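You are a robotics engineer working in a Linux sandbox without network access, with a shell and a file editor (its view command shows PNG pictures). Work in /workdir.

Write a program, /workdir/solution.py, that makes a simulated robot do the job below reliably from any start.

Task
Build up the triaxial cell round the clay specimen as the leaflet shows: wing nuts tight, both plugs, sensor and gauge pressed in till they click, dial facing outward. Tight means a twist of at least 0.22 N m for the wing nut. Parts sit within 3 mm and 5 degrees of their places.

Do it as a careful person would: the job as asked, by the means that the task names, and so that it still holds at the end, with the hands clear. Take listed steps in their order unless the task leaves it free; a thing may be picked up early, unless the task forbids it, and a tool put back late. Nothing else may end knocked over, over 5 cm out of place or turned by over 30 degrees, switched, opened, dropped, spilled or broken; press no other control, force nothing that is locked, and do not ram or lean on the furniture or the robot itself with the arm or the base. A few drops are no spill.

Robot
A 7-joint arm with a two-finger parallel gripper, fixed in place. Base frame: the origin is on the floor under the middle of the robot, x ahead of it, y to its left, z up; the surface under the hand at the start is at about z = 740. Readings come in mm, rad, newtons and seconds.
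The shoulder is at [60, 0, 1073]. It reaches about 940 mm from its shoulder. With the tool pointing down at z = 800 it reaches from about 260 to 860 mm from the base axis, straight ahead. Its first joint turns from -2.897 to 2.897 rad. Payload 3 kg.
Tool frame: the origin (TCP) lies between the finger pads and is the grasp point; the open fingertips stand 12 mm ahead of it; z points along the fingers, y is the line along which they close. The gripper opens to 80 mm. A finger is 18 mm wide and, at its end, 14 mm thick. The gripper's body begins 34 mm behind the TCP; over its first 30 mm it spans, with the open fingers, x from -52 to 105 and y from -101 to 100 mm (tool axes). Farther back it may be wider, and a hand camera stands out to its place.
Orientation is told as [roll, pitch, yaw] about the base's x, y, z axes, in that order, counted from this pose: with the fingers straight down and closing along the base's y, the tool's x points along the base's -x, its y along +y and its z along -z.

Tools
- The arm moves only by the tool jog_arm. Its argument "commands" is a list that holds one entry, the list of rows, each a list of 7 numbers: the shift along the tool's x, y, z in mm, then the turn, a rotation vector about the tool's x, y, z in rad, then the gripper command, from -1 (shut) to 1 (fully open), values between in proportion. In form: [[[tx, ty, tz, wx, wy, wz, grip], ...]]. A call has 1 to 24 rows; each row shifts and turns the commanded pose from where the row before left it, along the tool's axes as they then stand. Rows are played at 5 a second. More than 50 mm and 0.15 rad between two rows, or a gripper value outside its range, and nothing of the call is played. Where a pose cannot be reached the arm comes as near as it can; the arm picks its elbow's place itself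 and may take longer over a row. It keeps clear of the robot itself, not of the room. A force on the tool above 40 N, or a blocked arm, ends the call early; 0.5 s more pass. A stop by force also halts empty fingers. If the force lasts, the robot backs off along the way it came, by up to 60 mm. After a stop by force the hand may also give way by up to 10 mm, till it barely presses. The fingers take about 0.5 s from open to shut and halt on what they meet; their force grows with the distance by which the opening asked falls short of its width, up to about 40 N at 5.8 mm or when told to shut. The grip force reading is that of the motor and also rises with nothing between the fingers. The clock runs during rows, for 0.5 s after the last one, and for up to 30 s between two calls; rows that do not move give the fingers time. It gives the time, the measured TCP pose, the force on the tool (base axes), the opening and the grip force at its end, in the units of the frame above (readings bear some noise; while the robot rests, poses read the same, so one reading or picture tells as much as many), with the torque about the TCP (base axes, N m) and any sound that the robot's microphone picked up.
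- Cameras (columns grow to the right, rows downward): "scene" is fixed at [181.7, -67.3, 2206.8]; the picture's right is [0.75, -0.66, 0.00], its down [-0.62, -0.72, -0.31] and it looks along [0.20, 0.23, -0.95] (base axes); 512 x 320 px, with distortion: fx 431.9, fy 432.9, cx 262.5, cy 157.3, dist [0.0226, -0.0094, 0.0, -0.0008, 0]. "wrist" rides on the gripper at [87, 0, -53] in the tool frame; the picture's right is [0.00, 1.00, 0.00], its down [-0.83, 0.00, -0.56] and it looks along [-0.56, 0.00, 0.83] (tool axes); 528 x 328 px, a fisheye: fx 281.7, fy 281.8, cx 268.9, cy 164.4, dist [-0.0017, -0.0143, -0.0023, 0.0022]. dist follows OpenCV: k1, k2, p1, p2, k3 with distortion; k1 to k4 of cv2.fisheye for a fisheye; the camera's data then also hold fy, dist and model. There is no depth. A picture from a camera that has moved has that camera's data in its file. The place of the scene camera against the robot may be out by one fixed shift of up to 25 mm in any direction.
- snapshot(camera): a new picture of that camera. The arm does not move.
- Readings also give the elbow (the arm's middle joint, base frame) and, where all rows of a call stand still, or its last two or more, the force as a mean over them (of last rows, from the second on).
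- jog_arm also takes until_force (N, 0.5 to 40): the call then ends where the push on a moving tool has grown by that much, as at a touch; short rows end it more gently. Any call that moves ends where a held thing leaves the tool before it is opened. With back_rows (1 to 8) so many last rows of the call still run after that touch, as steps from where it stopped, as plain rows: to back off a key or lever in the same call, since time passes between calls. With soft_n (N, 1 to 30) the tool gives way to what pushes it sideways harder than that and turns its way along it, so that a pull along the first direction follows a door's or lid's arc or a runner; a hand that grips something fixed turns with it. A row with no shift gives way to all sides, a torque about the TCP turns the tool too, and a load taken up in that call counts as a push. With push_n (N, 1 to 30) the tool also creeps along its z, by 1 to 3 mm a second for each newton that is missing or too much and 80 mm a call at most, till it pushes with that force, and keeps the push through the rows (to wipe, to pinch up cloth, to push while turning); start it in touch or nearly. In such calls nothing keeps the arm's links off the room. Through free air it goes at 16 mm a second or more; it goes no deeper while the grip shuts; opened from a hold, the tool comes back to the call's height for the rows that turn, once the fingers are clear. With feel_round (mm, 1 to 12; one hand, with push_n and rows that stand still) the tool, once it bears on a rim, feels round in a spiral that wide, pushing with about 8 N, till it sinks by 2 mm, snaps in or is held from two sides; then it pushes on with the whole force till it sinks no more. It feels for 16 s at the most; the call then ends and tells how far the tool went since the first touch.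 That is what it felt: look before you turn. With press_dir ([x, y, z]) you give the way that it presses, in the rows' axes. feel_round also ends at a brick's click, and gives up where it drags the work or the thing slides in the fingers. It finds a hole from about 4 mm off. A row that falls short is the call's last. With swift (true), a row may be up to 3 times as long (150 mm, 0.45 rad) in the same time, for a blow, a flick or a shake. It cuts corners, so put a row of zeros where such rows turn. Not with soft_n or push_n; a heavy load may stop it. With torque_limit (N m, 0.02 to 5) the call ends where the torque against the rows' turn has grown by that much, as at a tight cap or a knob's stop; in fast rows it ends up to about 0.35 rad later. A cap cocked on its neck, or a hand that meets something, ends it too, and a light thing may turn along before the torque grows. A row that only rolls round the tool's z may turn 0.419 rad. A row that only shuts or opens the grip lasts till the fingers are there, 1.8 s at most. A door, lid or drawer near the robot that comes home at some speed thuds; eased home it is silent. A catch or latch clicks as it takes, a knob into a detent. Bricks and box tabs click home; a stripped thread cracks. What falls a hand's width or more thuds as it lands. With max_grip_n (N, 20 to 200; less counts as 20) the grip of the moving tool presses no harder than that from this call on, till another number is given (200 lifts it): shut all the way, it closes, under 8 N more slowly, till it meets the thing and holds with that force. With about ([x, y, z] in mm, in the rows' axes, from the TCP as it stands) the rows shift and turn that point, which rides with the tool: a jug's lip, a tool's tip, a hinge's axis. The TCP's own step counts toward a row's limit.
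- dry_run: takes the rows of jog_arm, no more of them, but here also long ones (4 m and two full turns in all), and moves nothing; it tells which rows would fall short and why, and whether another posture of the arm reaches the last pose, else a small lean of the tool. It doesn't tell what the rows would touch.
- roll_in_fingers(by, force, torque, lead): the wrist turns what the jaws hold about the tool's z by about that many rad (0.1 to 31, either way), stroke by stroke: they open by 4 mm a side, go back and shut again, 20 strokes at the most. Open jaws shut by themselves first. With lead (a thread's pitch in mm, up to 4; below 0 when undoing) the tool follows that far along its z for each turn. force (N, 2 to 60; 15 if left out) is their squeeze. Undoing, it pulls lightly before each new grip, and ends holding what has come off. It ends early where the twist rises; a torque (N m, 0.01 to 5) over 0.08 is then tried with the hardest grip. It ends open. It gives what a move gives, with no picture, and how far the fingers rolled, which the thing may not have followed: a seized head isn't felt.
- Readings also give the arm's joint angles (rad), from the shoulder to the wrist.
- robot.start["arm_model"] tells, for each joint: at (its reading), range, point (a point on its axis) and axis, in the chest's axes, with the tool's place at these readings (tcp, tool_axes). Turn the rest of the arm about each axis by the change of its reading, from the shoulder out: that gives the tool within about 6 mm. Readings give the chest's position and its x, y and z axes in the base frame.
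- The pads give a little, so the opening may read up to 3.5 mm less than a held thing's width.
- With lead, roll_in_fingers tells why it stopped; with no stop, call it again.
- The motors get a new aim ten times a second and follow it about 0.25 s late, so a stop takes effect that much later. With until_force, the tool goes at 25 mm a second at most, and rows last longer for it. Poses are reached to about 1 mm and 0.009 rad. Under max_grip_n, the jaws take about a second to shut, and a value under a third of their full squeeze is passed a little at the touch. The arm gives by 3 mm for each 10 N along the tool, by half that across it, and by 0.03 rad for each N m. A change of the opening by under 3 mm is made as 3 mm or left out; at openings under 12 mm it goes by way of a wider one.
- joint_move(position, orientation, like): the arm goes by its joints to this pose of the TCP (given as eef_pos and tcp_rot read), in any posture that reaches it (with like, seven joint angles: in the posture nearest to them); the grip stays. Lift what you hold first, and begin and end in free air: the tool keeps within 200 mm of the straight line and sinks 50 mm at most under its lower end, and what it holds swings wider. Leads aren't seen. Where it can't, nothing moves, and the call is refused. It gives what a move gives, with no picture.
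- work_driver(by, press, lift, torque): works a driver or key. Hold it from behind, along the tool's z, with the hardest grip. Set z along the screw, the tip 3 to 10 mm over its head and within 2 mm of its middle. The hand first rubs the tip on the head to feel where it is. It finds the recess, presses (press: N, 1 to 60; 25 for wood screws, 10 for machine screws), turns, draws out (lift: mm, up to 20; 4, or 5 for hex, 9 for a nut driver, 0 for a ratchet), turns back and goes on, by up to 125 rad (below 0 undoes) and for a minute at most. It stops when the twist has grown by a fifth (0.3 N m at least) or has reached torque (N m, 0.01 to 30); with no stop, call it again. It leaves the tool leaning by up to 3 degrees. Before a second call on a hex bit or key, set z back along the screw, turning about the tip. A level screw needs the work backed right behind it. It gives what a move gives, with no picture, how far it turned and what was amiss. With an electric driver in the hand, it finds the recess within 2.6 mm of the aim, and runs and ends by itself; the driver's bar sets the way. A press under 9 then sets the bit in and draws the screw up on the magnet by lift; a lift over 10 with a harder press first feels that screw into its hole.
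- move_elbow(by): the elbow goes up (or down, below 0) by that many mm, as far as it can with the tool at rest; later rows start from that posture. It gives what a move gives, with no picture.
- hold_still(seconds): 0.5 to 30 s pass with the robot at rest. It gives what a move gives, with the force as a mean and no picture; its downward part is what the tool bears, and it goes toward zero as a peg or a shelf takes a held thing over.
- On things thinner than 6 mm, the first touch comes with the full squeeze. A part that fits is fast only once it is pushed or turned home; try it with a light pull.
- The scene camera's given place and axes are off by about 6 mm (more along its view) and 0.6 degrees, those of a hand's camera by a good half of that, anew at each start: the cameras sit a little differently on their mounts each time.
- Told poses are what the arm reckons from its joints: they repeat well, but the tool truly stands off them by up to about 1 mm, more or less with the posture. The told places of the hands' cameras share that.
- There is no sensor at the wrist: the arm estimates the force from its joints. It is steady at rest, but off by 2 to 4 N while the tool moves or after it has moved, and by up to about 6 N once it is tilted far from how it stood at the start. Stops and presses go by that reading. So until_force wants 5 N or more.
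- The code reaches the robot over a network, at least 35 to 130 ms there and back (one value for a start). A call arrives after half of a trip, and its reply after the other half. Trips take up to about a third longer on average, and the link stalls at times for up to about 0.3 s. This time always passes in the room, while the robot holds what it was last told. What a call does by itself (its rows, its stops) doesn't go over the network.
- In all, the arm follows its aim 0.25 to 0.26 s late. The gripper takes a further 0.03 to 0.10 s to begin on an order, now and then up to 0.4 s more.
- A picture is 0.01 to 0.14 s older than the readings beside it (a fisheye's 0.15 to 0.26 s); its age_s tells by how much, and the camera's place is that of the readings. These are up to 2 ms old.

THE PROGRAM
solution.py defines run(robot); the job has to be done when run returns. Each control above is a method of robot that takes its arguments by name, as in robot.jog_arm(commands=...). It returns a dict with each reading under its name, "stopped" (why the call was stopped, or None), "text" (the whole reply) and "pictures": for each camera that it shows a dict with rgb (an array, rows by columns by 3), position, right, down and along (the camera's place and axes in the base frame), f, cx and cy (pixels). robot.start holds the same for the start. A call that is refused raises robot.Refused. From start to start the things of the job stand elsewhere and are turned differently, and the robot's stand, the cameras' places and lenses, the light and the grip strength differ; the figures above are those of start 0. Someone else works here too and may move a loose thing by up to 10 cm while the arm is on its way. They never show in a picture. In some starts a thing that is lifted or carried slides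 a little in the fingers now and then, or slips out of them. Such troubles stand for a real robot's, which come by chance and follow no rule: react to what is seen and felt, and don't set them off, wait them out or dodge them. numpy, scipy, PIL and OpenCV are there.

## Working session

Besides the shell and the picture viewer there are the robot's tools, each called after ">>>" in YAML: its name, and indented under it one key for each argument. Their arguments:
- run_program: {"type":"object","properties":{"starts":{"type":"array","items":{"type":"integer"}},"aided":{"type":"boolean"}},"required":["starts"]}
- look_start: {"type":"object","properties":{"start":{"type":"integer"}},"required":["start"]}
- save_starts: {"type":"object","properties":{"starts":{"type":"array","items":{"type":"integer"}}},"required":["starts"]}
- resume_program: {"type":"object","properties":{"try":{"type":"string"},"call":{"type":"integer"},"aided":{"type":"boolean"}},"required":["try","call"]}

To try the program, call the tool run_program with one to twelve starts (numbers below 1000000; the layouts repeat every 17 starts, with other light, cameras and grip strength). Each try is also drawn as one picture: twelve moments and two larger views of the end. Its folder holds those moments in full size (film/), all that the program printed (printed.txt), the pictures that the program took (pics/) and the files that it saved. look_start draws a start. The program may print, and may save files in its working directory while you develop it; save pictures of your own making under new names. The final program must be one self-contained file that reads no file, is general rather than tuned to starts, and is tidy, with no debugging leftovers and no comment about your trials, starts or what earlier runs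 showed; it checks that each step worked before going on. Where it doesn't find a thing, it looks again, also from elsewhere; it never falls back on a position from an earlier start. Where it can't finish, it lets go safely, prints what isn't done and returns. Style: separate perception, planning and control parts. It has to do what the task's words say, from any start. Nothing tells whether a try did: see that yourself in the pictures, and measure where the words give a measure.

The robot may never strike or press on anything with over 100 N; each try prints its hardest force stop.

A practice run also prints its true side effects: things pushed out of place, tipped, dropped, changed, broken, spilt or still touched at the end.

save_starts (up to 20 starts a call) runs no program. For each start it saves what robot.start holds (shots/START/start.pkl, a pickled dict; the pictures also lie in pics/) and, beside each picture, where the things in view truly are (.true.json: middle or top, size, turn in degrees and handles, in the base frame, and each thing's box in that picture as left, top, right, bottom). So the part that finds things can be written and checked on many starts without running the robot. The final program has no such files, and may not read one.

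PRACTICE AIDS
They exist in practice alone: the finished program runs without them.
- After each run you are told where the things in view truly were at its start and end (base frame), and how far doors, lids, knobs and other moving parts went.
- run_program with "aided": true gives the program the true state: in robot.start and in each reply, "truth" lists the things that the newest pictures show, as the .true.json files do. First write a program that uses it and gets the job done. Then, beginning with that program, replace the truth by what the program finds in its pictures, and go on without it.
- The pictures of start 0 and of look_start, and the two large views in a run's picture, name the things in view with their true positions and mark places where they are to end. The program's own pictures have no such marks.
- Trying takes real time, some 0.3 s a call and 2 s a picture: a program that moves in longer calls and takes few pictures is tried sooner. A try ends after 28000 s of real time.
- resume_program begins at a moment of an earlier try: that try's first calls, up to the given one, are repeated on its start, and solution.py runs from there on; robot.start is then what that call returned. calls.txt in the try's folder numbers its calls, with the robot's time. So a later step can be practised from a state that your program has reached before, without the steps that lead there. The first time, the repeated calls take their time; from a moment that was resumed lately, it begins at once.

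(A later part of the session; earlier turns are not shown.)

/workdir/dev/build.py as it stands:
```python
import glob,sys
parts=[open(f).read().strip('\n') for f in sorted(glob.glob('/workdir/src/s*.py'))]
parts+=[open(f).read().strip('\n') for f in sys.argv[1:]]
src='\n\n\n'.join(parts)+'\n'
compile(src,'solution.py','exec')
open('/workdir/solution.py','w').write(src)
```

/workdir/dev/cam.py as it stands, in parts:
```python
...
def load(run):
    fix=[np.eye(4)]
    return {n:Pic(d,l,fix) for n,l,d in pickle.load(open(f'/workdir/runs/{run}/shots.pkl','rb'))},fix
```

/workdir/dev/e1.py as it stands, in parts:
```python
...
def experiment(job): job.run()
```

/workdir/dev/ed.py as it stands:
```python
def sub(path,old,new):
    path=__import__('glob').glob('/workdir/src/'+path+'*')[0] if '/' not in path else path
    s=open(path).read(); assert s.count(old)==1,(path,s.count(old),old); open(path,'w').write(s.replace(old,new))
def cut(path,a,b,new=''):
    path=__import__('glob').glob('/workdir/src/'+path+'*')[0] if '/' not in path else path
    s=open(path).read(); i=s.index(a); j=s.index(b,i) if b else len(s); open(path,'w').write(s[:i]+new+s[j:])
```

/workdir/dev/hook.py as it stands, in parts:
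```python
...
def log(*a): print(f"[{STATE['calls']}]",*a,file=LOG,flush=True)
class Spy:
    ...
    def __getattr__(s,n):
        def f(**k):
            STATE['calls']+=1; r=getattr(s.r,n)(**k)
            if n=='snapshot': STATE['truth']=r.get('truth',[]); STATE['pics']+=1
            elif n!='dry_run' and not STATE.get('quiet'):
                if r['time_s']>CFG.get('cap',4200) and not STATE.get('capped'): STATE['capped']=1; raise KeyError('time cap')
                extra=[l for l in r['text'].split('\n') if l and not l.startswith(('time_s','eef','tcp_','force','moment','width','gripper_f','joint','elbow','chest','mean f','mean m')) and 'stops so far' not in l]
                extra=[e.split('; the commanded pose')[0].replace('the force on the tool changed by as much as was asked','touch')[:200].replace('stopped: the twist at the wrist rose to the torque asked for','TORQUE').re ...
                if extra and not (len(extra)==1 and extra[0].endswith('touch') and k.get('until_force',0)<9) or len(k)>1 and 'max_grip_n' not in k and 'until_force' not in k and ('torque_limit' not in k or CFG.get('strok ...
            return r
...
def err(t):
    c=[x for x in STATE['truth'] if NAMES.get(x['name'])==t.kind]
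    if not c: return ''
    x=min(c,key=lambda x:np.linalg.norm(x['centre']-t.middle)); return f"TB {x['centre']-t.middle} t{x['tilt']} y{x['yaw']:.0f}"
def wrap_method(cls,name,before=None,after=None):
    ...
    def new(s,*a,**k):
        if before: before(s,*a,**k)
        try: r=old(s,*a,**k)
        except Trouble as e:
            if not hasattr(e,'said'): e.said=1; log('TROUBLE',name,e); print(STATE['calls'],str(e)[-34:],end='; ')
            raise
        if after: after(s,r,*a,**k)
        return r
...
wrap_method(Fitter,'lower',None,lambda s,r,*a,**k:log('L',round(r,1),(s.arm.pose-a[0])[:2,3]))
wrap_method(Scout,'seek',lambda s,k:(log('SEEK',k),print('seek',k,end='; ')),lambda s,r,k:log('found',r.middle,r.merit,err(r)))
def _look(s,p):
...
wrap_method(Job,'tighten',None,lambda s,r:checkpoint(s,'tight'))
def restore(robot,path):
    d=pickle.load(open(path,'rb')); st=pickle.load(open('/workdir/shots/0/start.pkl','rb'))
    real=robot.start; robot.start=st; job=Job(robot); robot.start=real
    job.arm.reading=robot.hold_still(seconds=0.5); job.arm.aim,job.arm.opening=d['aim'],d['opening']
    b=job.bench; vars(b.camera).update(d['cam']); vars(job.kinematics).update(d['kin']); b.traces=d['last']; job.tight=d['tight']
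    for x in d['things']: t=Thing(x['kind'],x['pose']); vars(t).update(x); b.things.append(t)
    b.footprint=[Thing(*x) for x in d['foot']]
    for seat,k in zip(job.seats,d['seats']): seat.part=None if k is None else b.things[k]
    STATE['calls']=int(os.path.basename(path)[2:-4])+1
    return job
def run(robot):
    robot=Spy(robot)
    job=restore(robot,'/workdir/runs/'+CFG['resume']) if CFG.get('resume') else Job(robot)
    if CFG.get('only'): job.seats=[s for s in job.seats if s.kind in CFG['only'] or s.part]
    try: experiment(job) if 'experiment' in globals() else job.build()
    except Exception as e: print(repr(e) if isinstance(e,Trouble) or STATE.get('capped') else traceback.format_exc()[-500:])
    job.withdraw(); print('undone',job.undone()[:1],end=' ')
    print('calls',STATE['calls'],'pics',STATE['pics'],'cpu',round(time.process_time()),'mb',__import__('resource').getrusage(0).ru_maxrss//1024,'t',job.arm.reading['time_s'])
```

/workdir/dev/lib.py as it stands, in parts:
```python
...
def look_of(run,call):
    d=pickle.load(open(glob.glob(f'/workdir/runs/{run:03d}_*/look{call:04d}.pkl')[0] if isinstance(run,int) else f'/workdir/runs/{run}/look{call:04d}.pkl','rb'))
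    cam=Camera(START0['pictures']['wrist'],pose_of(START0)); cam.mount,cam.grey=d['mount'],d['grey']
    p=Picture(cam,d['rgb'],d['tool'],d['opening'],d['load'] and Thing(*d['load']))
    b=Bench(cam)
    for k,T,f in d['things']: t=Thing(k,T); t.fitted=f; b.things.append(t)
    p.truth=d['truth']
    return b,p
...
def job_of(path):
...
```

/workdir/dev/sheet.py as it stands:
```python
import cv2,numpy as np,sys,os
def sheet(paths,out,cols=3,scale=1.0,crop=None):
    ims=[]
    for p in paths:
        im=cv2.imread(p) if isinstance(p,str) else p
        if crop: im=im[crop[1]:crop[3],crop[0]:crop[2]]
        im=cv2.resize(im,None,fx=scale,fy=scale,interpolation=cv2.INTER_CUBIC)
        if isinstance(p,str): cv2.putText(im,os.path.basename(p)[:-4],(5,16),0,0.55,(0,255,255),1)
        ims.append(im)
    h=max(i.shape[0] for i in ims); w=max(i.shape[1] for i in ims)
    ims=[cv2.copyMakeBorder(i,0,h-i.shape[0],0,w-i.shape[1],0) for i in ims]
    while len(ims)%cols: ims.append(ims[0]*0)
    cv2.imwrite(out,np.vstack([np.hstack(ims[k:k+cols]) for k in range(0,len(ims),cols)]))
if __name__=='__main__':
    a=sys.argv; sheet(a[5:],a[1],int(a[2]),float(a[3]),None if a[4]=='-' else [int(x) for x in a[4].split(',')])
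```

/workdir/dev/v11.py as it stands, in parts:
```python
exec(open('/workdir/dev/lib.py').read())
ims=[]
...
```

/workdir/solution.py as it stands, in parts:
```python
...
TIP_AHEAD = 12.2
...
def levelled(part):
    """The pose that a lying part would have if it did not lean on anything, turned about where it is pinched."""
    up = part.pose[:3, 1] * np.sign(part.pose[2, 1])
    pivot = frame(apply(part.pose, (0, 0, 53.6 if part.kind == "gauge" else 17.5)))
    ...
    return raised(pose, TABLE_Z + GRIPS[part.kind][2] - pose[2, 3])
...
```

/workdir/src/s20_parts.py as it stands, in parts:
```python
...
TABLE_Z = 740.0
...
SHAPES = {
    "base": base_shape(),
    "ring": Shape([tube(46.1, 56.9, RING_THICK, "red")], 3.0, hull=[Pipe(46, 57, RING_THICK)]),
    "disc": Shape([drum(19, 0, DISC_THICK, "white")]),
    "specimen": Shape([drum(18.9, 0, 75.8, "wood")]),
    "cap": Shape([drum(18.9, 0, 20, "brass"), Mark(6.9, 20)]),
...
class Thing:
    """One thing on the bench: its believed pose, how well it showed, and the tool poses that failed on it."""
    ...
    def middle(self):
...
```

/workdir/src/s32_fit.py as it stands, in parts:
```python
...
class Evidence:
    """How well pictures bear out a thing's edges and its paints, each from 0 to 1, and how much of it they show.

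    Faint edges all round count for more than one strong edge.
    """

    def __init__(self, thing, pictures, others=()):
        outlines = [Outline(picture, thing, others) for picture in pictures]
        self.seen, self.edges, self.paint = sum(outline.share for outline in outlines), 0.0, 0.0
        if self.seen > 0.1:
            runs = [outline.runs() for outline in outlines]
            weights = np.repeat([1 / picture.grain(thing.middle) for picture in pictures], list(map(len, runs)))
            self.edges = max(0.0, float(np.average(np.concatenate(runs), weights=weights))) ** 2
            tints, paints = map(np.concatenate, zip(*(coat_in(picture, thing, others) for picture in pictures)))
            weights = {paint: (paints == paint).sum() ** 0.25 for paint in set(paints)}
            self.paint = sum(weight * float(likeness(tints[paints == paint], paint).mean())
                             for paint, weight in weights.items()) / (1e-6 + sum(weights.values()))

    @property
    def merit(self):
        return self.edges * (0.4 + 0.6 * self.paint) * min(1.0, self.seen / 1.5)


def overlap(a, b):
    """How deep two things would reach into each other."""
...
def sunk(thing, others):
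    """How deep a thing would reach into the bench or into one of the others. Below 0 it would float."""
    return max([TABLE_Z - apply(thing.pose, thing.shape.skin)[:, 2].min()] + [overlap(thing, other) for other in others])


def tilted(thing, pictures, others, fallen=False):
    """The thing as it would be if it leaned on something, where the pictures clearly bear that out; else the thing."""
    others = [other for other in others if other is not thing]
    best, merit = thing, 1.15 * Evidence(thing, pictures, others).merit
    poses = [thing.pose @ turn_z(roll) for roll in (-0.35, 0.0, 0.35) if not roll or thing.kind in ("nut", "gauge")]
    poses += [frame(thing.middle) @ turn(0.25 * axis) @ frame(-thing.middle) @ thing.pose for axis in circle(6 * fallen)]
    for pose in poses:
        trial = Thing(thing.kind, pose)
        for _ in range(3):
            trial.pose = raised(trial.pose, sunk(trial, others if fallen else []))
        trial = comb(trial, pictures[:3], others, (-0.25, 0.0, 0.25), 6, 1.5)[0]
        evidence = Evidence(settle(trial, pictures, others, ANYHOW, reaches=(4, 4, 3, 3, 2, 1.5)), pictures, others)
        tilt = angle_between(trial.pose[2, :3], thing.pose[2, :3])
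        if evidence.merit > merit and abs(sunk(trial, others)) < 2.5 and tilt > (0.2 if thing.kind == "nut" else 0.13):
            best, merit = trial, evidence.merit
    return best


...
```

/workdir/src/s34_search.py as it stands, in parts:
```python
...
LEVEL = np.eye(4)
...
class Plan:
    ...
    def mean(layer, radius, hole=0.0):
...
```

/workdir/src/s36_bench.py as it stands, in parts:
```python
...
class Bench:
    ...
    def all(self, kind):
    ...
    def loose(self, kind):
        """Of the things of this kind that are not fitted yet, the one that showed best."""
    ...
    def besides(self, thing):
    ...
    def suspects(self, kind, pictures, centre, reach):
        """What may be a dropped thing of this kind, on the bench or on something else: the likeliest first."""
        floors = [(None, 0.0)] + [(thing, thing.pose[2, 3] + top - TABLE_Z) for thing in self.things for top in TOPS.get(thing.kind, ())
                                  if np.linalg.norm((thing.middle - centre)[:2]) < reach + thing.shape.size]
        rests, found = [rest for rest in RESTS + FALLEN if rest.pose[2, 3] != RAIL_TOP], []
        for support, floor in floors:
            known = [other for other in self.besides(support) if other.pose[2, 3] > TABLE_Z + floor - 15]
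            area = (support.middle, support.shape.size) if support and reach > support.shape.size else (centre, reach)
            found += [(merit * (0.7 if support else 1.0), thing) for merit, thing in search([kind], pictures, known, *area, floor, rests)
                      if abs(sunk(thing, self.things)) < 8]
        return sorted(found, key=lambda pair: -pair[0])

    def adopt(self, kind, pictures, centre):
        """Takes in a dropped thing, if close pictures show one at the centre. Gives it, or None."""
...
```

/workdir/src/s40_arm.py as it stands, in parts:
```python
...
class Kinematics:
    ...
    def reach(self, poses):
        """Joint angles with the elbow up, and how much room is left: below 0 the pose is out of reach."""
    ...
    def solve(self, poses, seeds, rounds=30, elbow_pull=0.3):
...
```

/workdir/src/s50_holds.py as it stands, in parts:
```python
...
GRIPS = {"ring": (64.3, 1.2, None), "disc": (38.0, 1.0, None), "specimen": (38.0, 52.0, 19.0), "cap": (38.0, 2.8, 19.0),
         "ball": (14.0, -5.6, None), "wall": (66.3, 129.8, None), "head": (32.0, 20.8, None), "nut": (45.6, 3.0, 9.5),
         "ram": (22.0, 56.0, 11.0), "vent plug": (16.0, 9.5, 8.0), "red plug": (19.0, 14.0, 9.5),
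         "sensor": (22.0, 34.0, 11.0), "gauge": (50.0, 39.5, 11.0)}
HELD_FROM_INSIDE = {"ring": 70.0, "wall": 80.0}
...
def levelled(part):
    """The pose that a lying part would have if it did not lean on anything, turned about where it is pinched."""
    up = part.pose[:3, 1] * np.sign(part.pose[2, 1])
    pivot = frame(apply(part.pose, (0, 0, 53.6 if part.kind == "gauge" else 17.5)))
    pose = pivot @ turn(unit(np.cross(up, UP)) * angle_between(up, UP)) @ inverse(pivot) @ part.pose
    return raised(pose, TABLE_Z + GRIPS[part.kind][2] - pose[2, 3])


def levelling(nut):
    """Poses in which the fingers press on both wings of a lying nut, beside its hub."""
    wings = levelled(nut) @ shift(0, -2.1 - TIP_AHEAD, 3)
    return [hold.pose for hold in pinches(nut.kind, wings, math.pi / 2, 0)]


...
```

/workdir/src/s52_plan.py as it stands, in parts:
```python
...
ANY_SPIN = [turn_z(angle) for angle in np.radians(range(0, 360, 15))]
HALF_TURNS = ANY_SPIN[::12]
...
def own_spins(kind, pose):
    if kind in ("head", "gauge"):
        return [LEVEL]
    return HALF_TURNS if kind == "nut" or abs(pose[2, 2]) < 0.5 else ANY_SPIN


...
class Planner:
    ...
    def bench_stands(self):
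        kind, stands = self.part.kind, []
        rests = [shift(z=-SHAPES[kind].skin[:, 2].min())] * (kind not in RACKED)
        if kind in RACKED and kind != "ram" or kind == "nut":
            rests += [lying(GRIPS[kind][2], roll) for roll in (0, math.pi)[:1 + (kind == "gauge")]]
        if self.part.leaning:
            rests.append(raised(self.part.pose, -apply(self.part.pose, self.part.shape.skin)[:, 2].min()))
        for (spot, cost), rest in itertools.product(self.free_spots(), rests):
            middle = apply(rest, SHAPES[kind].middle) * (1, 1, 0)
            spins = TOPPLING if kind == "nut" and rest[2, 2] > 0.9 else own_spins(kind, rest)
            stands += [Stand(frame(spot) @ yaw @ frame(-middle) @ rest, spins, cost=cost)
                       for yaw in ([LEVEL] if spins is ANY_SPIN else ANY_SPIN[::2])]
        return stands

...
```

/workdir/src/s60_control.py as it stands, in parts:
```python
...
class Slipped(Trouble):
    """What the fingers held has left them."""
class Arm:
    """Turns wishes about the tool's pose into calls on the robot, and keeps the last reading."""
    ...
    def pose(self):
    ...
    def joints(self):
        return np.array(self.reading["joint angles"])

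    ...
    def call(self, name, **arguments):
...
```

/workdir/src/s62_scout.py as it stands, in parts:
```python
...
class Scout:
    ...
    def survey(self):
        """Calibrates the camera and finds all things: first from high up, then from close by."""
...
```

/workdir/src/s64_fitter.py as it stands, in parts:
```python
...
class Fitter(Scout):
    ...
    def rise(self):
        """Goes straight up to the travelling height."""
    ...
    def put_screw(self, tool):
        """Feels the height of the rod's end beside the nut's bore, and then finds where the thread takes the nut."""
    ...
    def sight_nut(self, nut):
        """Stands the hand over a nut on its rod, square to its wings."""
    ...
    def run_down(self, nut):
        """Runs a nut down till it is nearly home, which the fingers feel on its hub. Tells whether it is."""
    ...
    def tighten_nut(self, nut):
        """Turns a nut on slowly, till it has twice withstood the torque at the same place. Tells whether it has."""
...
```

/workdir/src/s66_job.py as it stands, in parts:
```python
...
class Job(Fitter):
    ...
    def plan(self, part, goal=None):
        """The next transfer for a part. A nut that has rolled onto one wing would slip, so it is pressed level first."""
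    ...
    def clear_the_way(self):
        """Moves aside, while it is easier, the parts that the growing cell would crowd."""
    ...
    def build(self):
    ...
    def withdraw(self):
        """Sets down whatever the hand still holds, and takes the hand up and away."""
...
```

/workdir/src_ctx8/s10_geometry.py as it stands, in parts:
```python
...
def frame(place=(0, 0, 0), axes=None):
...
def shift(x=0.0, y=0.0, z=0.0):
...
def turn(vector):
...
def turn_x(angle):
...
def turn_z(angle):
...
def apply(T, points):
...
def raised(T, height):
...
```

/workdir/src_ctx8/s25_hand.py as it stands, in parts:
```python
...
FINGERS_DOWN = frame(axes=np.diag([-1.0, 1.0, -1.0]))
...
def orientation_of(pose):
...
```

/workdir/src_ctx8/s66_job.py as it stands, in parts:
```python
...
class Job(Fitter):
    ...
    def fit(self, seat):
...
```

```bash
cd /workdir; cat > /tmp/e.py <<'E'
exec(open('/workdir/dev/ed.py').read())
sub('s36','''            known = [other for other in self.besides(support) if other.pose[2, 3] > TABLE_Z + floor - 15]
''','''            known = [other for other in self.besides(support)
                     if other.pose[2, 3] > TABLE_Z + floor - 15 or not other.fitted and other.kind != "base"]
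''')
sub('s50','''    return raised(pose, TABLE_Z + GRIPS[part.kind][2] - pose[2, 3])''','''    floor = part.bottom if part.bottom > TABLE_Z + 4 else TABLE_Z
    return raised(pose, floor + GRIPS[part.kind][2] - pose[2, 3])''')
sub('s20','''    @property
    def upright(self):''','''    @property
    def bottom(self):
        return float(apply(self.pose, self.shape.skin)[:, 2].min())

    @property
    def upright(self):''')
sub('s32','TABLE_Z - apply(thing.pose, thing.shape.skin)[:, 2].min()]','TABLE_Z - thing.bottom]')
sub('s32','''        for _ in range(3):
            trial.pose = raised(trial.pose, sunk(trial, others if fallen else []))
''','''        trial.pose = raised(pose, thing.bottom - trial.bottom)
        for _ in range(3 * fallen):
            trial.pose = raised(trial.pose, sunk(trial, others))
''')
sub('s52','raised(self.part.pose, -apply(self.part.pose, self.part.shape.skin)[:, 2].min())','raised(self.part.pose, -self.part.bottom)')
sub('s52','''    return HALF_TURNS if kind == "nut" or abs(pose[2, 2]) < 0.5 else ANY_SPIN''','''    if kind == "specimen" and abs(pose[2, 2]) < 0.5:
        return HALF_TURNS + [shift(z=2 * SHAPES[kind].middle[2]) @ turn_x(math.pi) @ spin for spin in HALF_TURNS]
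    return HALF_TURNS if kind == "nut" or abs(pose[2, 2]) < 0.5 else ANY_SPIN''')
H='/workdir/dev/hook.py'
sub(H,'def restore(robot,path):','''NUM=int(os.getcwd().split('start')[-1]) if 'start' in os.getcwd().split('/')[-1] else 0
DROPS=1000<=NUM<2000; RNG=np.random.default_rng(NUM); DROPPED={}
def _arm_drop(s,p,t):
    STATE['drop']=None
    if DROPS and DROPPED.get(p.kind,0)<CFG.get('most',{}).get(p.kind,1) and RNG.random()<CFG.get('chance',0.6):
        way=np.linalg.norm((t.end-t.start)[:2,3])+100+max(0,t.end[2,3]-800); STATE['drop']=RNG.uniform(30,way)
wrap_method(Fitter,'pick',_arm_drop)
_jog=Arm.jog
def jog(s,steps,**k):
    if s.load and STATE.get('drop') is not None and not k:
        d=np.cumsum([np.linalg.norm(x[:3,3]) for x in steps])
        if d[-1]>STATE['drop']:
            i=int(np.searchsorted(d,STATE['drop'])); STATE['drop']=None; kind=s.load.kind; DROPPED[kind]=DROPPED.get(kind,0)+1
            rows=s.rows(steps[:i+1]); s.opening=float(np.clip(s.width+(-14 if kind in HELD_FROM_INSIDE else 12),0,80)); rows+=s.rows(steps[i+1:i+3]+[LEVEL]*3)
            if len(rows)>24: s.call('jog_arm',commands=[rows[:-24][:24]])
            s.call('jog_arm',commands=[rows[-24:]]); s.aim=s.pose; log('FORCED DROP',kind,s.pose[:3,3]); print('D',kind,end=' ')
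            raise Slipped('forced')
        STATE['drop']-=d[-1]
    return _jog(s,steps,**k)
Arm.jog=jog
def drop_job(job):
    if not job.bench.things: job.survey()
    job.run_down=lambda nut:job.sight_nut(nut) or job.rise() or True
    skip=()
    for seat in job.seats:
        if seat.part or seat.kind in skip: continue
        if seat.kind in('wall','head'): job.clear_the_way()
        try: job.fit(seat)
        except Trouble as e:
            print('FAILED',seat.name,end='; '); log('FAILED',seat.name,e); job.withdraw()
            skip+=('disc','specimen','cap','ball','ram') if seat.kind in('disc','specimen','cap','ball') else ('head','nut','vent plug','ram') if seat.kind in('wall','head') else ()
wrap_method(Bench,'adopt',None,lambda s,r,k,p,c:log('adopt',k,c,r and (r.middle,round(r.merit,2),r.pose[2,:3].round(2).tolist(),err(r)),err(Thing(k,frame(c)@frame(-SHAPES[k].middle))) if not r else ''))
def restore(robot,path):''')
sub(H,"experiment(job) if 'experiment' in globals() else job.build()","experiment(job) if 'experiment' in globals() else drop_job(job) if DROPS else job.build()")
sub(H,"print(STATE['calls'],str(e)[-34:],end='; ')","str(e)!='forced' and print(STATE['calls'],str(e)[-24:],end='; ')")
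sub(H,"(log('SEEK',k),print('seek',k,end='; '))","log('SEEK',k)")
E
python3 /tmp/e.py
cat > dev/mock.py <<'E'
exec(open('/workdir/dev/lib.py').read())
CFG={}; log=lambda *a:print('  ',*a)
job=job_of('036_start63/cp487.pkl'); kin=job.kinematics
class Fake:
    Refused=RuntimeError; T=job.arm.aim; q=kin.reach([T])[0][0]; w=80; n=0
    def rd(s): return dict(eef_pos=s.T[:3,3].tolist(),tcp_rot=orientation_of(s.T).tolist(),width=s.w,text='',stopped=None,**{'joint angles':s.q.tolist()})
    def jog_arm(s,commands,**k):
        s.n+=1; assert len(commands[0])<=24
        for r in commands[0]: s.T=s.T@frame(r[:3])@turn(r[3:6]); s.w=40*(r[6]+1); s.q=kin.solve([s.T],s.q,8)[0][0]
        if 'torque_limit' in k and s.n<60: print('stroke',len(commands[0]),round(s.q[6],2),end='; ')
        return s.rd()
    def dry_run(s,commands): return {}
    def hold_still(s,seconds): return s.rd()
f=Fake(); job.arm.robot=f; job.arm.reading=f.rd()
b=job.bench; nut=[t for t in b.all('nut') if t.fitted][0]
job.look=lambda:None; b.confirm=lambda *a:True
print(job.tighten_nut(nut)); f.n=0; print(job.run_down(nut))
n=b.loose('nut'); n.pose=n.pose@turn_z(0.33); print(n.rolled,n.pose[:3,3]); t=job.plan(n); print(n.rolled,n.pose[:3,3],n.shunned[0])
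job.arm.load=n; job.grasp=t.hold.pose
try: job.put_screw(nut.pose@FINGERS_DOWN)
except Trouble as e: print(e)
E
python3 dev/mock.py
cat > /tmp/t.py <<'E'
exec(open('/workdir/dev/lib.py').read())
for run,calls,kind in (('037_start61',range(815,833),'nut'),('037_start56',range(358,378),'head'),('037_start61',range(1743,1761),'red plug'),('037_start56',range(1600,1620),'ram')):
    L=[look_of(run,c) for c in calls if os.path.exists(f'/workdir/runs/{run}/look{c:04d}.pkl')]
    b=L[0][0]; P=[p for _,p in L]; c=np.mean([p.tool[:3,3] for p in P],0)
    t0=time.time(); S=b.suspects(kind,P,c,190); print(kind,len(P),round(time.time()-t0,1),[(round(m,2),t.middle.round()) for m,t in S[:3]])
    t0=time.time(); r=S and b.adopt(kind,P[:3],S[0][1].middle); print('  ',round(time.time()-t0,1),r and (r.middle,r.merit,r.pose[2,:3]))
E
python3 /tmp/t.py
```

```text
stroke 3 -0.91; stroke 24 -0.31; stroke 24 0.29; stroke 24 0.89; stroke 24 -1.65; stroke 24 -1.05; stroke 24 -0.45; stroke 24 0.15; stroke 24 0.75; stroke 24 -1.79; stroke 24 -1.19; stroke 24 -0.59; stroke 24 0.01; stroke 24 0.61; stroke 24 -1.93; stroke 24 -1.33; stroke 24 -0.73; stroke 24 -0.13; stroke 24 0.47; stroke 24 1.07; stroke 24 -1.47; stroke 24 -0.87; stroke 24 -0.27; stroke 24 0.33; stroke 24 0.93; False
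False
True [ 312.67 -359.14  749.5 ]
True [ 312.67 -359.14  749.5 ] [[  -0.45    0.89   -0.    314.01]
 [  -0.89   -0.45    0.   -356.46]
 [  -0.      0.      1.    735.2 ]
 [   0.      0.      0.      1.  ]]
the nut does not go in
nut 4 13.7 [(np.float64(0.3), array([ 390., -389.,  748.])), (np.float64(0.12), array([ 388., -385.,  750.])), (np.float64(0.11), array([ 633., -289.,  772.]))]
   7.2 (array([ 389.99, -389.27,  748.2 ]), np.float64(0.29729089317447466), array([-0.  ,  0.87, -0.5 ]))
head 2 4.6 [(np.float64(0.04), array([1030.,  -70.,  763.])), (np.float64(0.04), array([1031.,  -76.,  763.])), (np.float64(0.04), array([1026.,  -72.,  763.]))]
   2.4 None
red plug 4 7.0 [(np.float64(0.13), array([ 501., -134.,  749.])), (np.float64(0.06), array([522.,  12., 771.])), (np.float64(0.05), array([511., -99., 771.]))]
   3.9 None
ram 4 16.4 [(np.float64(0.3), array([721., 324., 777.])), (np.float64(0.11), array([807., 145., 773.])), (np.float64(0.09), array([648., 382., 771.]))]
   5.5 (array([721.02, 324.44, 777.2 ]), np.float64(0.23180102805539762), array([-0., -0.,  1.]))
```

```bash
cd /workdir; python3 - <<'E'
exec(open('/workdir/dev/ed.py').read())
sub('s50','''    wings = levelled(nut) @ shift(0, -2.1 - TIP_AHEAD, 3)
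''','''    wings = levelled(nut) @ turn_z(math.pi * (nut.pose[2, 1] > 0)) @ shift(0, -2.1 - TIP_AHEAD, 3)
''')
E
python3 dev/mock.py | tail -6; echo '{"save":true,"cap":3300,"chance":0.6,"most":{"nut":3}}' > dev/cfg.json; python3 dev/build.py dev/hook.py; python3 -m pyflakes solution.py 2>/dev/null | head
```

```text
True [ 312.67 -359.14  749.5 ]
False [ 312.67 -359.14  749.5 ] [[  -0.45   -0.89    0.    314.01]
 [  -0.89    0.45   -0.   -356.46]
 [   0.     -0.     -1.    763.8 ]
 [   0.      0.      0.      1.  ]]
the nut does not go in
```

>>> run_program:
  starts: [52,53,59,62,65,1003,1006,1009,1012]
  aided: true

```text
start 52: the program ran to its end; ended at 2185 s after 1275 calls; force stops 0; side effects: none; picture: runs/038_start52/film.png
truly, at the start (base frame, mm): cell base middle [585.0, 388.0, 837.0], turned -46.0 degrees; red sealing ring middle [256.0, 430.0, 759.0], turned -46.0 degrees; porous disc middle [141.0, 500.0, 760.0], turned -46.0 degrees; clay specimen middle [799.0, 8.0, 778.0], turned 127.0 degrees; porous disc middle [193.0, 549.0, 760.0], turned -46.0 degrees; brass loading cap middle [599.0, 140.0, 750.0], turned -41.0 degrees; clear cell wall middle [415.0, 505.0, 812.0], turned -53.0 degrees; blue cell head middle [446.0, 680.0, 763.0], turned -140.0 degrees; loading ram middle [834.0, -61.0, 778.0], turned -92.0 degrees; wing nut middle [554.0, 88.0, 749.0], turned 138.0 degrees; wing nut middle [899.0, -44.0, 749.0], turned 83.0 degrees; wing nut middle [703.0, -10.0, 749.0], turned -159.0 degrees; wing nut middle [521.0, 222.0, 749.0], turned -115.0 degrees; yellow vent plug middle [734.0, -57.0, 748.0], turned 26.0 degrees; blue pressure sensor middle [699.0, 291.0, 751.0], turned 81.0 degrees; pressure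 gauge middle [462.0, 234.0, 751.0], turned -177.0 degrees
truly, at the end (base frame, mm): cell base middle [585.0, 388.0, 837.0], turned -46.0 degrees; red sealing ring middle [603.0, 406.0, 764.0], turned 118.0 degrees; clear cell wall middle [604.0, 407.0, 839.0], turned 95.0 degrees; blue cell head middle [604.0, 407.0, 929.0], turned -47.0 degrees; loading ram middle [604.0, 407.0, 947.0], turned -41.0 degrees; wing nut middle [678.0, 404.0, 936.0], turned -142.0 degrees; wing nut middle [602.0, 331.0, 936.0], turned -74.0 degrees; wing nut middle [529.0, 408.0, 936.0], turned -9.0 degrees; wing nut middle [605.0, 481.0, 936.0], turned -84.0 degrees; yellow vent plug middle [577.0, 381.0, 929.0], turned -135.0 degrees; blue pressure sensor middle [482.0, 366.0, 798.0], turned 115.0 degrees; pressure gauge middle [520.0, 326.0, 806.0], turned -46.0 degrees; red blanking plug middle [558.0, 286.0, 785.0], turned -83.0 degrees; ribbed parts board middle [219.0, 470.0, 748.0], turned -46.0 degrees; ball holder middle [670.0, 111.0, 748.0], turned -45.0 degrees; drilled parts block middle [753.0, 152.0, 752.0], turned -45.0 degrees
undone [] calls 1275 pics 161 cpu 334 mb 337 t 2185.1

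start 53: the program ran to its end; ended at 1925 s after 1115 calls; force stops 0; side effects: none; picture: runs/038_start53/film.png
truly, at the start (base frame, mm): cell base middle [491.0, 288.0, 837.0], turned -41.0 degrees; red sealing ring middle [260.0, 319.0, 759.0], turned -36.0 degrees; porous disc middle [134.0, 367.0, 760.0], turned -36.0 degrees; clay specimen middle [585.0, -114.0, 778.0], turned 13.0 degrees; porous disc middle [177.0, 425.0, 760.0], turned -36.0 degrees; brass loading cap middle [807.0, -45.0, 750.0], turned 11.0 degrees; steel ball middle [700.0, -21.0, 747.0], turned -8.0 degrees; clear cell wall middle [374.0, 498.0, 812.0], turned -92.0 degrees; blue cell head middle [202.0, 621.0, 763.0], turned 30.0 degrees; loading ram middle [661.0, 217.0, 778.0], turned -136.0 degrees; wing nut middle [483.0, 2.0, 749.0], turned 24.0 degrees; wing nut middle [426.0, 81.0, 749.0], turned -113.0 degrees; wing nut middle [745.0, -179.0, 749.0], turned -140.0 degrees; wing nut middle [682.0, -78.0, 749.0], turned -73.0 degrees; yellow vent plug middle [583.0, -19.0, 748.0], turned -12.0 degrees; blue pressure sensor middle [596.0, 112.0, 751.0], turned 119.0 degrees
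truly, at the end (base frame, mm): cell base middle [491.0, 287.0, 837.0], turned -41.0 degrees; red sealing ring middle [508.0, 307.0, 764.0], turned 87.0 degrees; porous disc middle [509.0, 308.0, 876.0], turned -63.0 degrees; clay specimen middle [507.0, 308.0, 835.0], turned 79.0 degrees; porous disc middle [507.0, 307.0, 793.0], turned 117.0 degrees; brass loading cap middle [508.0, 308.0, 890.0], turned 60.0 degrees; steel ball middle [508.0, 308.0, 903.0], turned 22.0 degrees; clear cell wall middle [509.0, 308.0, 839.0], turned -117.0 degrees; blue cell head middle [508.0, 308.0, 929.0], turned -41.0 degrees; loading ram middle [661.0, 217.0, 778.0], turned -136.0 degrees; wing nut middle [630.0, -123.0, 749.0], turned 88.0 degrees; wing nut middle [583.0, 312.0, 937.0], turned 125.0 degrees; wing nut middle [433.0, 302.0, 937.0], turned -109.0 degrees; wing nut middle [503.0, 382.0, 937.0], turned -166.0 degrees; yellow vent plug middle [583.0, -19.0, 748.0], turned -12.0 degrees; blue pressure sensor middle [596.0, 112.0, 751.0], turned 119.0 degrees
715  nut is not where it was; 1113 ut 4 could not be fitted; Trouble('the wing nut 4 could not be fitted')
undone ['wing nut 4'] calls 1115 pics 182 cpu 522 mb 359 t 1924.7

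start 59: the program ran to its end; ended at 2448 s after 1491 calls; force stops 1, the hardest at 40 N; side effects: none; picture: runs/038_start59/film.png
truly, at the start (base frame, mm): cell base middle [533.0, 392.0, 837.0], turned -45.0 degrees; red sealing ring middle [268.0, 430.0, 759.0], turned -53.0 degrees; porous disc middle [161.0, 513.0, 760.0], turned -53.0 degrees; clay specimen middle [785.0, -43.0, 778.0], turned -47.0 degrees; porous disc middle [219.0, 556.0, 760.0], turned -53.0 degrees; brass loading cap middle [542.0, 217.0, 750.0], turned -9.0 degrees; steel ball middle [755.0, -3.0, 747.0], turned -15.0 degrees; clear cell wall middle [609.0, 601.0, 812.0], turned 102.0 degrees; blue cell head middle [279.0, 732.0, 763.0], turned 57.0 degrees; loading ram middle [698.0, 65.0, 778.0], turned -149.0 degrees; wing nut middle [443.0, 247.0, 749.0], turned 64.0 degrees; wing nut middle [720.0, 324.0, 749.0], turned -86.0 degrees; wing nut middle [738.0, 42.0, 749.0], turned 36.0 degrees; wing nut middle [558.0, 98.0, 749.0], turned -27.0 degrees; yellow vent plug middle [659.0, 8.0, 748.0], turned -52.0 degrees; blue pressure sensor middle [622.0, -20.0, 751.0], turned -79.0 degrees
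truly, at the end (base frame, mm): cell base middle [533.0, 392.0, 837.0], turned -45.0 degrees; red sealing ring middle [552.0, 411.0, 764.0], turned -113.0 degrees; clay specimen middle [552.0, 412.0, 835.0], turned -46.0 degrees; porous disc middle [552.0, 411.0, 793.0], turned -128.0 degrees; clear cell wall middle [552.0, 410.0, 839.0], turned -79.0 degrees; blue cell head middle [552.0, 411.0, 929.0], turned -45.0 degrees; loading ram middle [553.0, 411.0, 947.0], turned -132.0 degrees; wing nut middle [627.0, 410.0, 936.0], turned 167.0 degrees; wing nut middle [552.0, 336.0, 936.0], turned -159.0 degrees; wing nut middle [552.0, 485.0, 936.0], turned -148.0 degrees; wing nut middle [477.0, 411.0, 936.0], turned -127.0 degrees; yellow vent plug middle [526.0, 385.0, 929.0], turned -149.0 degrees; blue pressure sensor middle [622.0, -20.0, 751.0], turned -79.0 degrees; pressure gauge middle [482.0, 352.0, 773.0], turned 11.0 degrees; red blanking plug middle [508.0, 290.0, 785.0], turned -38.0 degrees; ribbed parts board middle [235.0, 474.0, 748.0], turned -53.0 degrees
1140 base is not where it was; 1489 auge could not be fitted; Trouble('the gauge could not be fitted')
undone ['gauge'] calls 1491 pics 208 cpu 458 mb 338 t 2448.1

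start 62: the program ran to its end; ended at 1058 s after 658 calls; force stops 1, the hardest at 40 N; side effects: none; picture: runs/038_start62/film.png
truly, at the start (base frame, mm): cell base middle [490.0, -96.0, 837.0], turned -105.0 degrees; red sealing ring middle [406.0, 135.0, 759.0], turned -79.0 degrees; porous disc middle [345.0, 255.0, 760.0], turned -79.0 degrees; clay specimen middle [315.0, -108.0, 778.0], turned 101.0 degrees; porous disc middle [416.0, 269.0, 760.0], turned -79.0 degrees; brass loading cap middle [343.0, -351.0, 750.0], turned -69.0 degrees; steel ball middle [599.0, -435.0, 747.0], turned 69.0 degrees; clear cell wall middle [571.0, 111.0, 812.0], turned -36.0 degrees; blue cell head middle [639.0, 313.0, 763.0], turned -7.0 degrees; loading ram middle [418.0, -288.0, 778.0], turned -5.0 degrees; wing nut middle [550.0, -374.0, 749.0], turned -122.0 degrees; wing nut middle [605.0, -321.0, 749.0], turned -94.0 degrees; wing nut middle [340.0, -428.0, 749.0], turned 80.0 degrees; wing nut middle [594.0, -568.0, 749.0], turned -154.0 degrees; yellow vent plug middle [445.0, -478.0, 748.0], turned 81.0 degrees; blue pressure sensor middle [401.0, -568.0, 751.0], turned -109.0 degrees
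truly, at the end (base frame, mm): cell base middle [490.0, -96.0, 837.0], turned -105.0 degrees; red sealing ring middle [515.0, -103.0, 765.0], turned 160.0 degrees; porous disc middle [516.0, -103.0, 793.0], turned 153.0 degrees; porous disc middle [416.0, 269.0, 760.0], turned -79.0 degrees; brass loading cap middle [343.0, -351.0, 750.0], turned -69.0 degrees; clear cell wall middle [571.0, 111.0, 812.0], turned -36.0 degrees; blue cell head middle [639.0, 313.0, 763.0], turned -7.0 degrees; wing nut middle [550.0, -374.0, 749.0], turned -122.0 degrees; wing nut middle [605.0, -321.0, 749.0], turned -94.0 degrees; wing nut middle [340.0, -428.0, 749.0], turned 80.0 degrees; wing nut middle [594.0, -568.0, 749.0], turned -154.0 degrees; yellow vent plug middle [445.0, -478.0, 748.0], turned 81.0 degrees; blue pressure sensor middle [401.0, -568.0, 751.0], turned -109.0 degrees; pressure gauge middle [352.0, -386.0, 754.0], turned 65.0 degrees; red blanking plug middle [360.0, -529.0, 750.0], turned -175.0 degrees; ball holder middle [402.0, -345.0, 748.0], turned -90.0 degrees
190 imen is not where it was; 221 imen is not where it was; 252 imen is not where it was; 283 imen is not where it was; 314 imen is not where it was; 345 imen is not where it was; 376 imen is not where it was; 407 imen is not where it was; 438 imen is not where it was; 469 imen is not where it was; 500 imen is not where it was; 531 imen is not where it was; 562 imen is not where it was; 593 imen is not where it was; 624 imen is not where it was; 655 imen is not where it was; 656 imen could not be fitted; Trouble('the specimen could not be fitted')
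undone ['specimen'] calls 658 pics 145 cpu 460 mb 342 t 1057.6

start 65: the program ran to its end; ended at 2372 s after 1386 calls; force stops 0; side effects: none; picture: runs/038_start65/film.png
truly, at the start (base frame, mm): cell base middle [592.0, 213.0, 837.0], turned -37.0 degrees; red sealing ring middle [320.0, 302.0, 759.0], turned -45.0 degrees; porous disc middle [203.0, 368.0, 760.0], turned -45.0 degrees; clay specimen middle [890.0, 173.0, 778.0], turned -136.0 degrees; porous disc middle [254.0, 419.0, 760.0], turned -45.0 degrees; brass loading cap middle [520.0, 49.0, 750.0], turned -96.0 degrees; steel ball middle [556.0, -27.0, 747.0], turned -38.0 degrees; clear cell wall middle [487.0, 400.0, 812.0], turned 73.0 degrees; blue cell head middle [311.0, 584.0, 763.0], turned 93.0 degrees; loading ram middle [770.0, 167.0, 778.0], turned 156.0 degrees; wing nut middle [440.0, 102.0, 749.0], turned -37.0 degrees; wing nut middle [685.0, -84.0, 749.0], turned 130.0 degrees; wing nut middle [847.0, -140.0, 749.0], turned 54.0 degrees; wing nut middle [733.0, -152.0, 749.0], turned 121.0 degrees; yellow vent plug middle [609.0, 33.0, 748.0], turned -137.0 degrees; blue pressure sensor middle [929.0, 4.0, 751.0], turned -30.0 degrees
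truly, at the end (base frame, mm): cell base middle [592.0, 213.0, 837.0], turned -37.0 degrees; red sealing ring middle [607.0, 235.0, 764.0], turned -22.0 degrees; clear cell wall middle [608.0, 235.0, 839.0], turned 53.0 degrees; blue cell head middle [608.0, 234.0, 929.0], turned -37.0 degrees; loading ram middle [608.0, 235.0, 947.0], turned 161.0 degrees; wing nut middle [618.0, 160.0, 936.0], turned 2.0 degrees; wing nut middle [682.0, 244.0, 936.0], turned 125.0 degrees; wing nut middle [533.0, 224.0, 936.0], turned 51.0 degrees; wing nut middle [597.0, 308.0, 936.0], turned 6.0 degrees; yellow vent plug middle [586.0, 205.0, 929.0], turned -68.0 degrees; blue pressure sensor middle [494.0, 174.0, 798.0], turned 124.0 degrees; pressure gauge middle [538.0, 141.0, 806.0], turned -34.0 degrees; red blanking plug middle [582.0, 108.0, 785.0], turned -55.0 degrees; ribbed parts board middle [282.0, 341.0, 748.0], turned -45.0 degrees; ball holder middle [705.0, 5.0, 748.0], turned -45.0 degrees; drilled parts block middle [788.0, 46.0, 752.0], turned -45.0 degrees
undone [] calls 1386 pics 176 cpu 384 mb 347 t 2372.4

start 1003: the program ran to its end; ended at 3304 s after 2034 calls; force stops 0; side effects: cell ball on the floor; cell blank on the floor; picture: runs/038_start1003/film.png
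truly, at the start (base frame, mm): cell base middle [525.0, 409.0, 837.0], turned -48.0 degrees; red sealing ring middle [258.0, 420.0, 759.0], turned -30.0 degrees; porous disc middle [127.0, 454.0, 760.0], turned -30.0 degrees; clay specimen middle [702.0, 251.0, 778.0], turned 102.0 degrees; porous disc middle [163.0, 516.0, 760.0], turned -30.0 degrees; brass loading cap middle [358.0, 318.0, 750.0], turned -173.0 degrees; steel ball middle [513.0, 168.0, 747.0], turned -83.0 degrees; clear cell wall middle [420.0, 578.0, 812.0], turned -26.0 degrees; blue cell head middle [232.0, 706.0, 763.0], turned -21.0 degrees; loading ram middle [298.0, 259.0, 778.0], turned 156.0 degrees; wing nut middle [481.0, 99.0, 749.0], turned 35.0 degrees; wing nut middle [878.0, 74.0, 749.0], turned -13.0 degrees; wing nut middle [758.0, -42.0, 749.0], turned 4.0 degrees; wing nut middle [801.0, 122.0, 749.0], turned -176.0 degrees; yellow vent plug middle [362.0, 158.0, 748.0], turned -82.0 degrees; blue pressure sensor middle [579.0, 265.0, 751.0], turned -142.0 degrees
truly, at the end (base frame, mm): cell base middle [525.0, 409.0, 837.0], turned -48.0 degrees; red sealing ring middle [545.0, 427.0, 764.0], turned -48.0 degrees; porous disc middle [545.0, 426.0, 793.0], turned -62.0 degrees; clay specimen middle [545.0, 427.0, 835.0], turned 129.0 degrees; porous disc middle [545.0, 427.0, 876.0], turned 145.0 degrees; brass loading cap middle [545.0, 427.0, 890.0], turned -176.0 degrees; clear cell wall middle [545.0, 426.0, 839.0], turned -42.0 degrees; blue cell head middle [544.0, 427.0, 929.0], turned -48.0 degrees; loading ram middle [298.0, 259.0, 778.0], turned 156.0 degrees; wing nut middle [461.0, 144.0, 749.0], turned 6.0 degrees; wing nut middle [469.0, 430.0, 943.0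], turned -131.0 degrees; wing nut middle [548.0, 501.0, 943.0], turned -130.0 degrees; wing nut middle [619.0, 423.0, 943.0], turned -154.0 degrees; yellow vent plug middle [517.0, 402.0, 929.0], turned -101.0 degrees; blue pressure sensor middle [334.0, 576.0, 751.0], turned 60.0 degrees; pressure gauge middle [453.0, 249.0, 751.0], turned 98.0 degrees
D ring D disc D ball 623 ball could not be fitted; FAILED ball; D head D nut D nut 845 ipped out of the fingers; D nut 1229 ipped out of the fingers; 1312 ipped out of the fingers; 1424 there is no way there; 1557  nut is not where it was; 1613 me to rest at its height; D sensor 1777 ut 4 could not be fitted; FAILED wing nut 4; D red plug KeyError('time cap')
undone ['ball'] calls 2034 pics 392 cpu 1030 mb 337 t 3303.7

start 1006: the program ran to its end; ended at 1775 s after 1363 calls; force stops 0; side effects: cell ball cup was pushed out of place; picture: runs/038_start1006/film.png
truly, at the start (base frame, mm): cell base middle [524.0, 482.0, 837.0], turned -44.0 degrees; red sealing ring middle [300.0, 516.0, 759.0], turned -32.0 degrees; porous disc middle [171.0, 555.0, 760.0], turned -32.0 degrees; clay specimen middle [862.0, 226.0, 778.0], turned -120.0 degrees; porous disc middle [210.0, 616.0, 760.0], turned -32.0 degrees; brass loading cap middle [804.0, 275.0, 750.0], turned -85.0 degrees; steel ball middle [569.0, 82.0, 747.0], turned -145.0 degrees; clear cell wall middle [425.0, 668.0, 812.0], turned 14.0 degrees; blue cell head middle [246.0, 832.0, 763.0], turned -106.0 degrees; loading ram middle [391.0, 388.0, 778.0], turned -5.0 degrees; wing nut middle [426.0, 332.0, 749.0], turned -93.0 degrees; wing nut middle [524.0, 183.0, 749.0], turned 29.0 degrees; wing nut middle [742.0, 72.0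, 749.0], turned -49.0 degrees; wing nut middle [513.0, 271.0, 749.0], turned -130.0 degrees; yellow vent plug middle [695.0, 19.0, 748.0], turned 137.0 degrees; blue pressure sensor middle [619.0, 117.0, 751.0], turned -132.0 degrees
truly, at the end (base frame, mm): cell base middle [524.0, 482.0, 837.0], turned -44.0 degrees; red sealing ring middle [542.0, 500.0, 765.0], turned -109.0 degrees; clay specimen middle [628.0, 184.0, 759.0], turned -31.0 degrees; porous disc middle [229.0, 611.0, 757.0], turned -37.0 degrees; brass loading cap middle [804.0, 275.0, 750.0], turned -85.0 degrees; clear cell wall middle [439.0, 736.0, 792.0], turned 22.0 degrees; blue cell head middle [246.0, 832.0, 763.0], turned -106.0 degrees; loading ram middle [391.0, 388.0, 778.0], turned -5.0 degrees; wing nut middle [426.0, 332.0, 749.0], turned -93.0 degrees; wing nut middle [524.0, 183.0, 749.0], turned 29.0 degrees; wing nut middle [742.0, 72.0, 749.0], turned -49.0 degrees; wing nut middle [513.0, 271.0, 749.0], turned -130.0 degrees; yellow vent plug middle [695.0, 19.0, 748.0], turned 137.0 degrees; blue pressure sensor middle [421.0, 456.0, 798.0], turned -77.0 degrees; pressure gauge middle [257.0, 420.0, 759.0], turned -25.0 degrees; red blanking plug middle [500.0, 379.0, 785.0], turned -123.0 degrees
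D ring D disc D specimen 550 en is nowhere to be seen; FAILED specimen; D wall 770 ll is nowhere to be seen; FAILED cell wall; D red plug 1034 the arm did not arrive; D gauge 1237 ipped out of the fingers; 1285 the arm did not arrive; 1289 no posture for that pose; FAILED gauge; 1311 he fingers at the sensor; undone ['specimen'] calls 1363 pics 285 cpu 423 mb 359 t 1775.1

start 1009: the program ran to its end; ended at 1488 s after 1168 calls; force stops 0; side effects: cell sensor on the floor; picture: runs/038_start1009/film.png
truly, at the start (base frame, mm): cell base middle [476.0, 348.0, 837.0], turned -36.0 degrees; red sealing ring middle [275.0, 462.0, 759.0], turned -46.0 degrees; porous disc middle [158.0, 529.0, 760.0], turned -46.0 degrees; clay specimen middle [655.0, -35.0, 778.0], turned 66.0 degrees; porous disc middle [210.0, 580.0, 760.0], turned -46.0 degrees; brass loading cap middle [493.0, 112.0, 750.0], turned 43.0 degrees; steel ball middle [596.0, 97.0, 747.0], turned -91.0 degrees; clear cell wall middle [446.0, 594.0, 812.0], turned 98.0 degrees; blue cell head middle [301.0, 705.0, 763.0], turned -65.0 degrees; loading ram middle [608.0, 23.0, 778.0], turned 94.0 degrees; wing nut middle [726.0, -104.0, 749.0], turned -117.0 degrees; wing nut middle [839.0, -34.0, 749.0], turned 116.0 degrees; wing nut middle [788.0, -170.0, 749.0], turned -91.0 degrees; wing nut middle [669.0, 255.0, 749.0], turned -69.0 degrees; yellow vent plug middle [678.0, 66.0, 748.0], turned 105.0 degrees; blue pressure sensor middle [791.0, -117.0, 751.0], turned -130.0 degrees
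truly, at the end (base frame, mm): cell base middle [476.0, 348.0, 837.0], turned -36.0 degrees; red sealing ring middle [491.0, 369.0, 764.0], turned -50.0 degrees; porous disc middle [491.0, 370.0, 876.0], turned 107.0 degrees; clay specimen middle [491.0, 370.0, 835.0], turned 120.0 degrees; porous disc middle [493.0, 370.0, 793.0], turned -68.0 degrees; brass loading cap middle [492.0, 370.0, 890.0], turned 83.0 degrees; steel ball middle [491.0, 370.0, 903.0], turned -66.0 degrees; clear cell wall middle [491.0, 369.0, 839.0], turned 74.0 degrees; blue cell head middle [405.0, 560.0, 763.0], turned 154.0 degrees; loading ram middle [608.0, 23.0, 778.0], turned 94.0 degrees; wing nut middle [758.0, -144.0, 752.0], turned -143.0 degrees; wing nut middle [839.0, -34.0, 749.0], turned 116.0 degrees; wing nut middle [788.0, -170.0, 749.0], turned -91.0 degrees; wing nut middle [669.0, 255.0, 749.0], turned -69.0 degrees; yellow vent plug middle [678.0, 66.0, 748.0], turned 105.0 degrees; blue pressure sensor middle [489.0, -187.0, 11.0], turned -52.0 degrees
D ring D disc D ball 457 wall is not where it was; D head 763 ad is nowhere to be seen; FAILED cell head; D red plug D sensor 1164 or is nowhere to be seen; FAILED sensor; undone ['cell head'] calls 1168 pics 241 cpu 330 mb 366 t 1487.6

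start 1012: the program ran to its end; ended at 3309 s after 2033 calls; force stops 0; side effects: none; picture: runs/038_start1012/film.png
truly, at the start (base frame, mm): cell base middle [493.0, 437.0, 837.0], turned 124.0 degrees; red sealing ring middle [184.0, 507.0, 759.0], turned -42.0 degrees; porous disc middle [63.0, 566.0, 760.0], turned -42.0 degrees; clay specimen middle [735.0, -15.0, 778.0], turned 147.0 degrees; porous disc middle [111.0, 620.0, 760.0], turned -42.0 degrees; brass loading cap middle [549.0, 260.0, 750.0], turned 29.0 degrees; clear cell wall middle [476.0, 672.0, 812.0], turned 136.0 degrees; blue cell head middle [270.0, 768.0, 763.0], turned 61.0 degrees; loading ram middle [685.0, 403.0, 778.0], turned -7.0 degrees; wing nut middle [461.0, 206.0, 749.0], turned 61.0 degrees; wing nut middle [695.0, 115.0, 749.0], turned -29.0 degrees; wing nut middle [627.0, -2.0, 749.0], turned 54.0 degrees; wing nut middle [905.0, 121.0, 749.0], turned -166.0 degrees; yellow vent plug middle [559.0, 191.0, 748.0], turned 171.0 degrees; blue pressure sensor middle [737.0, 273.0, 751.0], turned -111.0 degrees; pressure gauge middle [603.0, 83.0, 751.0], turned -4.0 degrees
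truly, at the end (base frame, mm): cell base middle [493.0, 437.0, 837.0], turned 123.0 degrees; red sealing ring middle [471.0, 423.0, 764.0], turned -163.0 degrees; porous disc middle [407.0, 467.0, 765.0], turned -141.0 degrees; clay specimen middle [471.0, 422.0, 835.0], turned 7.0 degrees; porous disc middle [471.0, 423.0, 793.0], turned 67.0 degrees; brass loading cap middle [549.0, 260.0, 750.0], turned 29.0 degrees; clear cell wall middle [470.0, 423.0, 839.0], turned -55.0 degrees; blue cell head middle [471.0, 423.0, 929.0], turned 124.0 degrees; loading ram middle [685.0, 403.0, 778.0], turned -7.0 degrees; wing nut middle [473.0, 208.0, 748.0], turned 59.0 degrees; wing nut middle [397.0, 438.0, 943.0], turned 78.0 degrees; wing nut middle [671.0, 69.0, 752.0], turned 167.0 degrees; wing nut middle [544.0, 408.0, 943.0], turned -93.0 degrees; yellow vent plug middle [502.0, 444.0, 929.0], turned 63.0 degrees; blue pressure sensor middle [495.0, 134.0, 751.0], turned -60.0 degrees; pressure gauge middle [568.0, 486.0, 806.0], turned 121.0 degrees
D ring D disc D specimen D wall 608 disc could not be fitted; FAILED upper disc; 718 ipped out of the fingers; D nut D nut 862 gers did not get the nut; 976 gers did not get the nut; 1142  nut is not where it was; 1367 ut 3 could not be fitted; FAILED wing nut 3; 1577 ut 4 could not be fitted; FAILED wing nut 4; D vent plug D red plug D sensor KeyError('time cap')
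undone ['upper disc'] calls 2033 pics 391 cpu 1031 mb 337 t 3309.1
```

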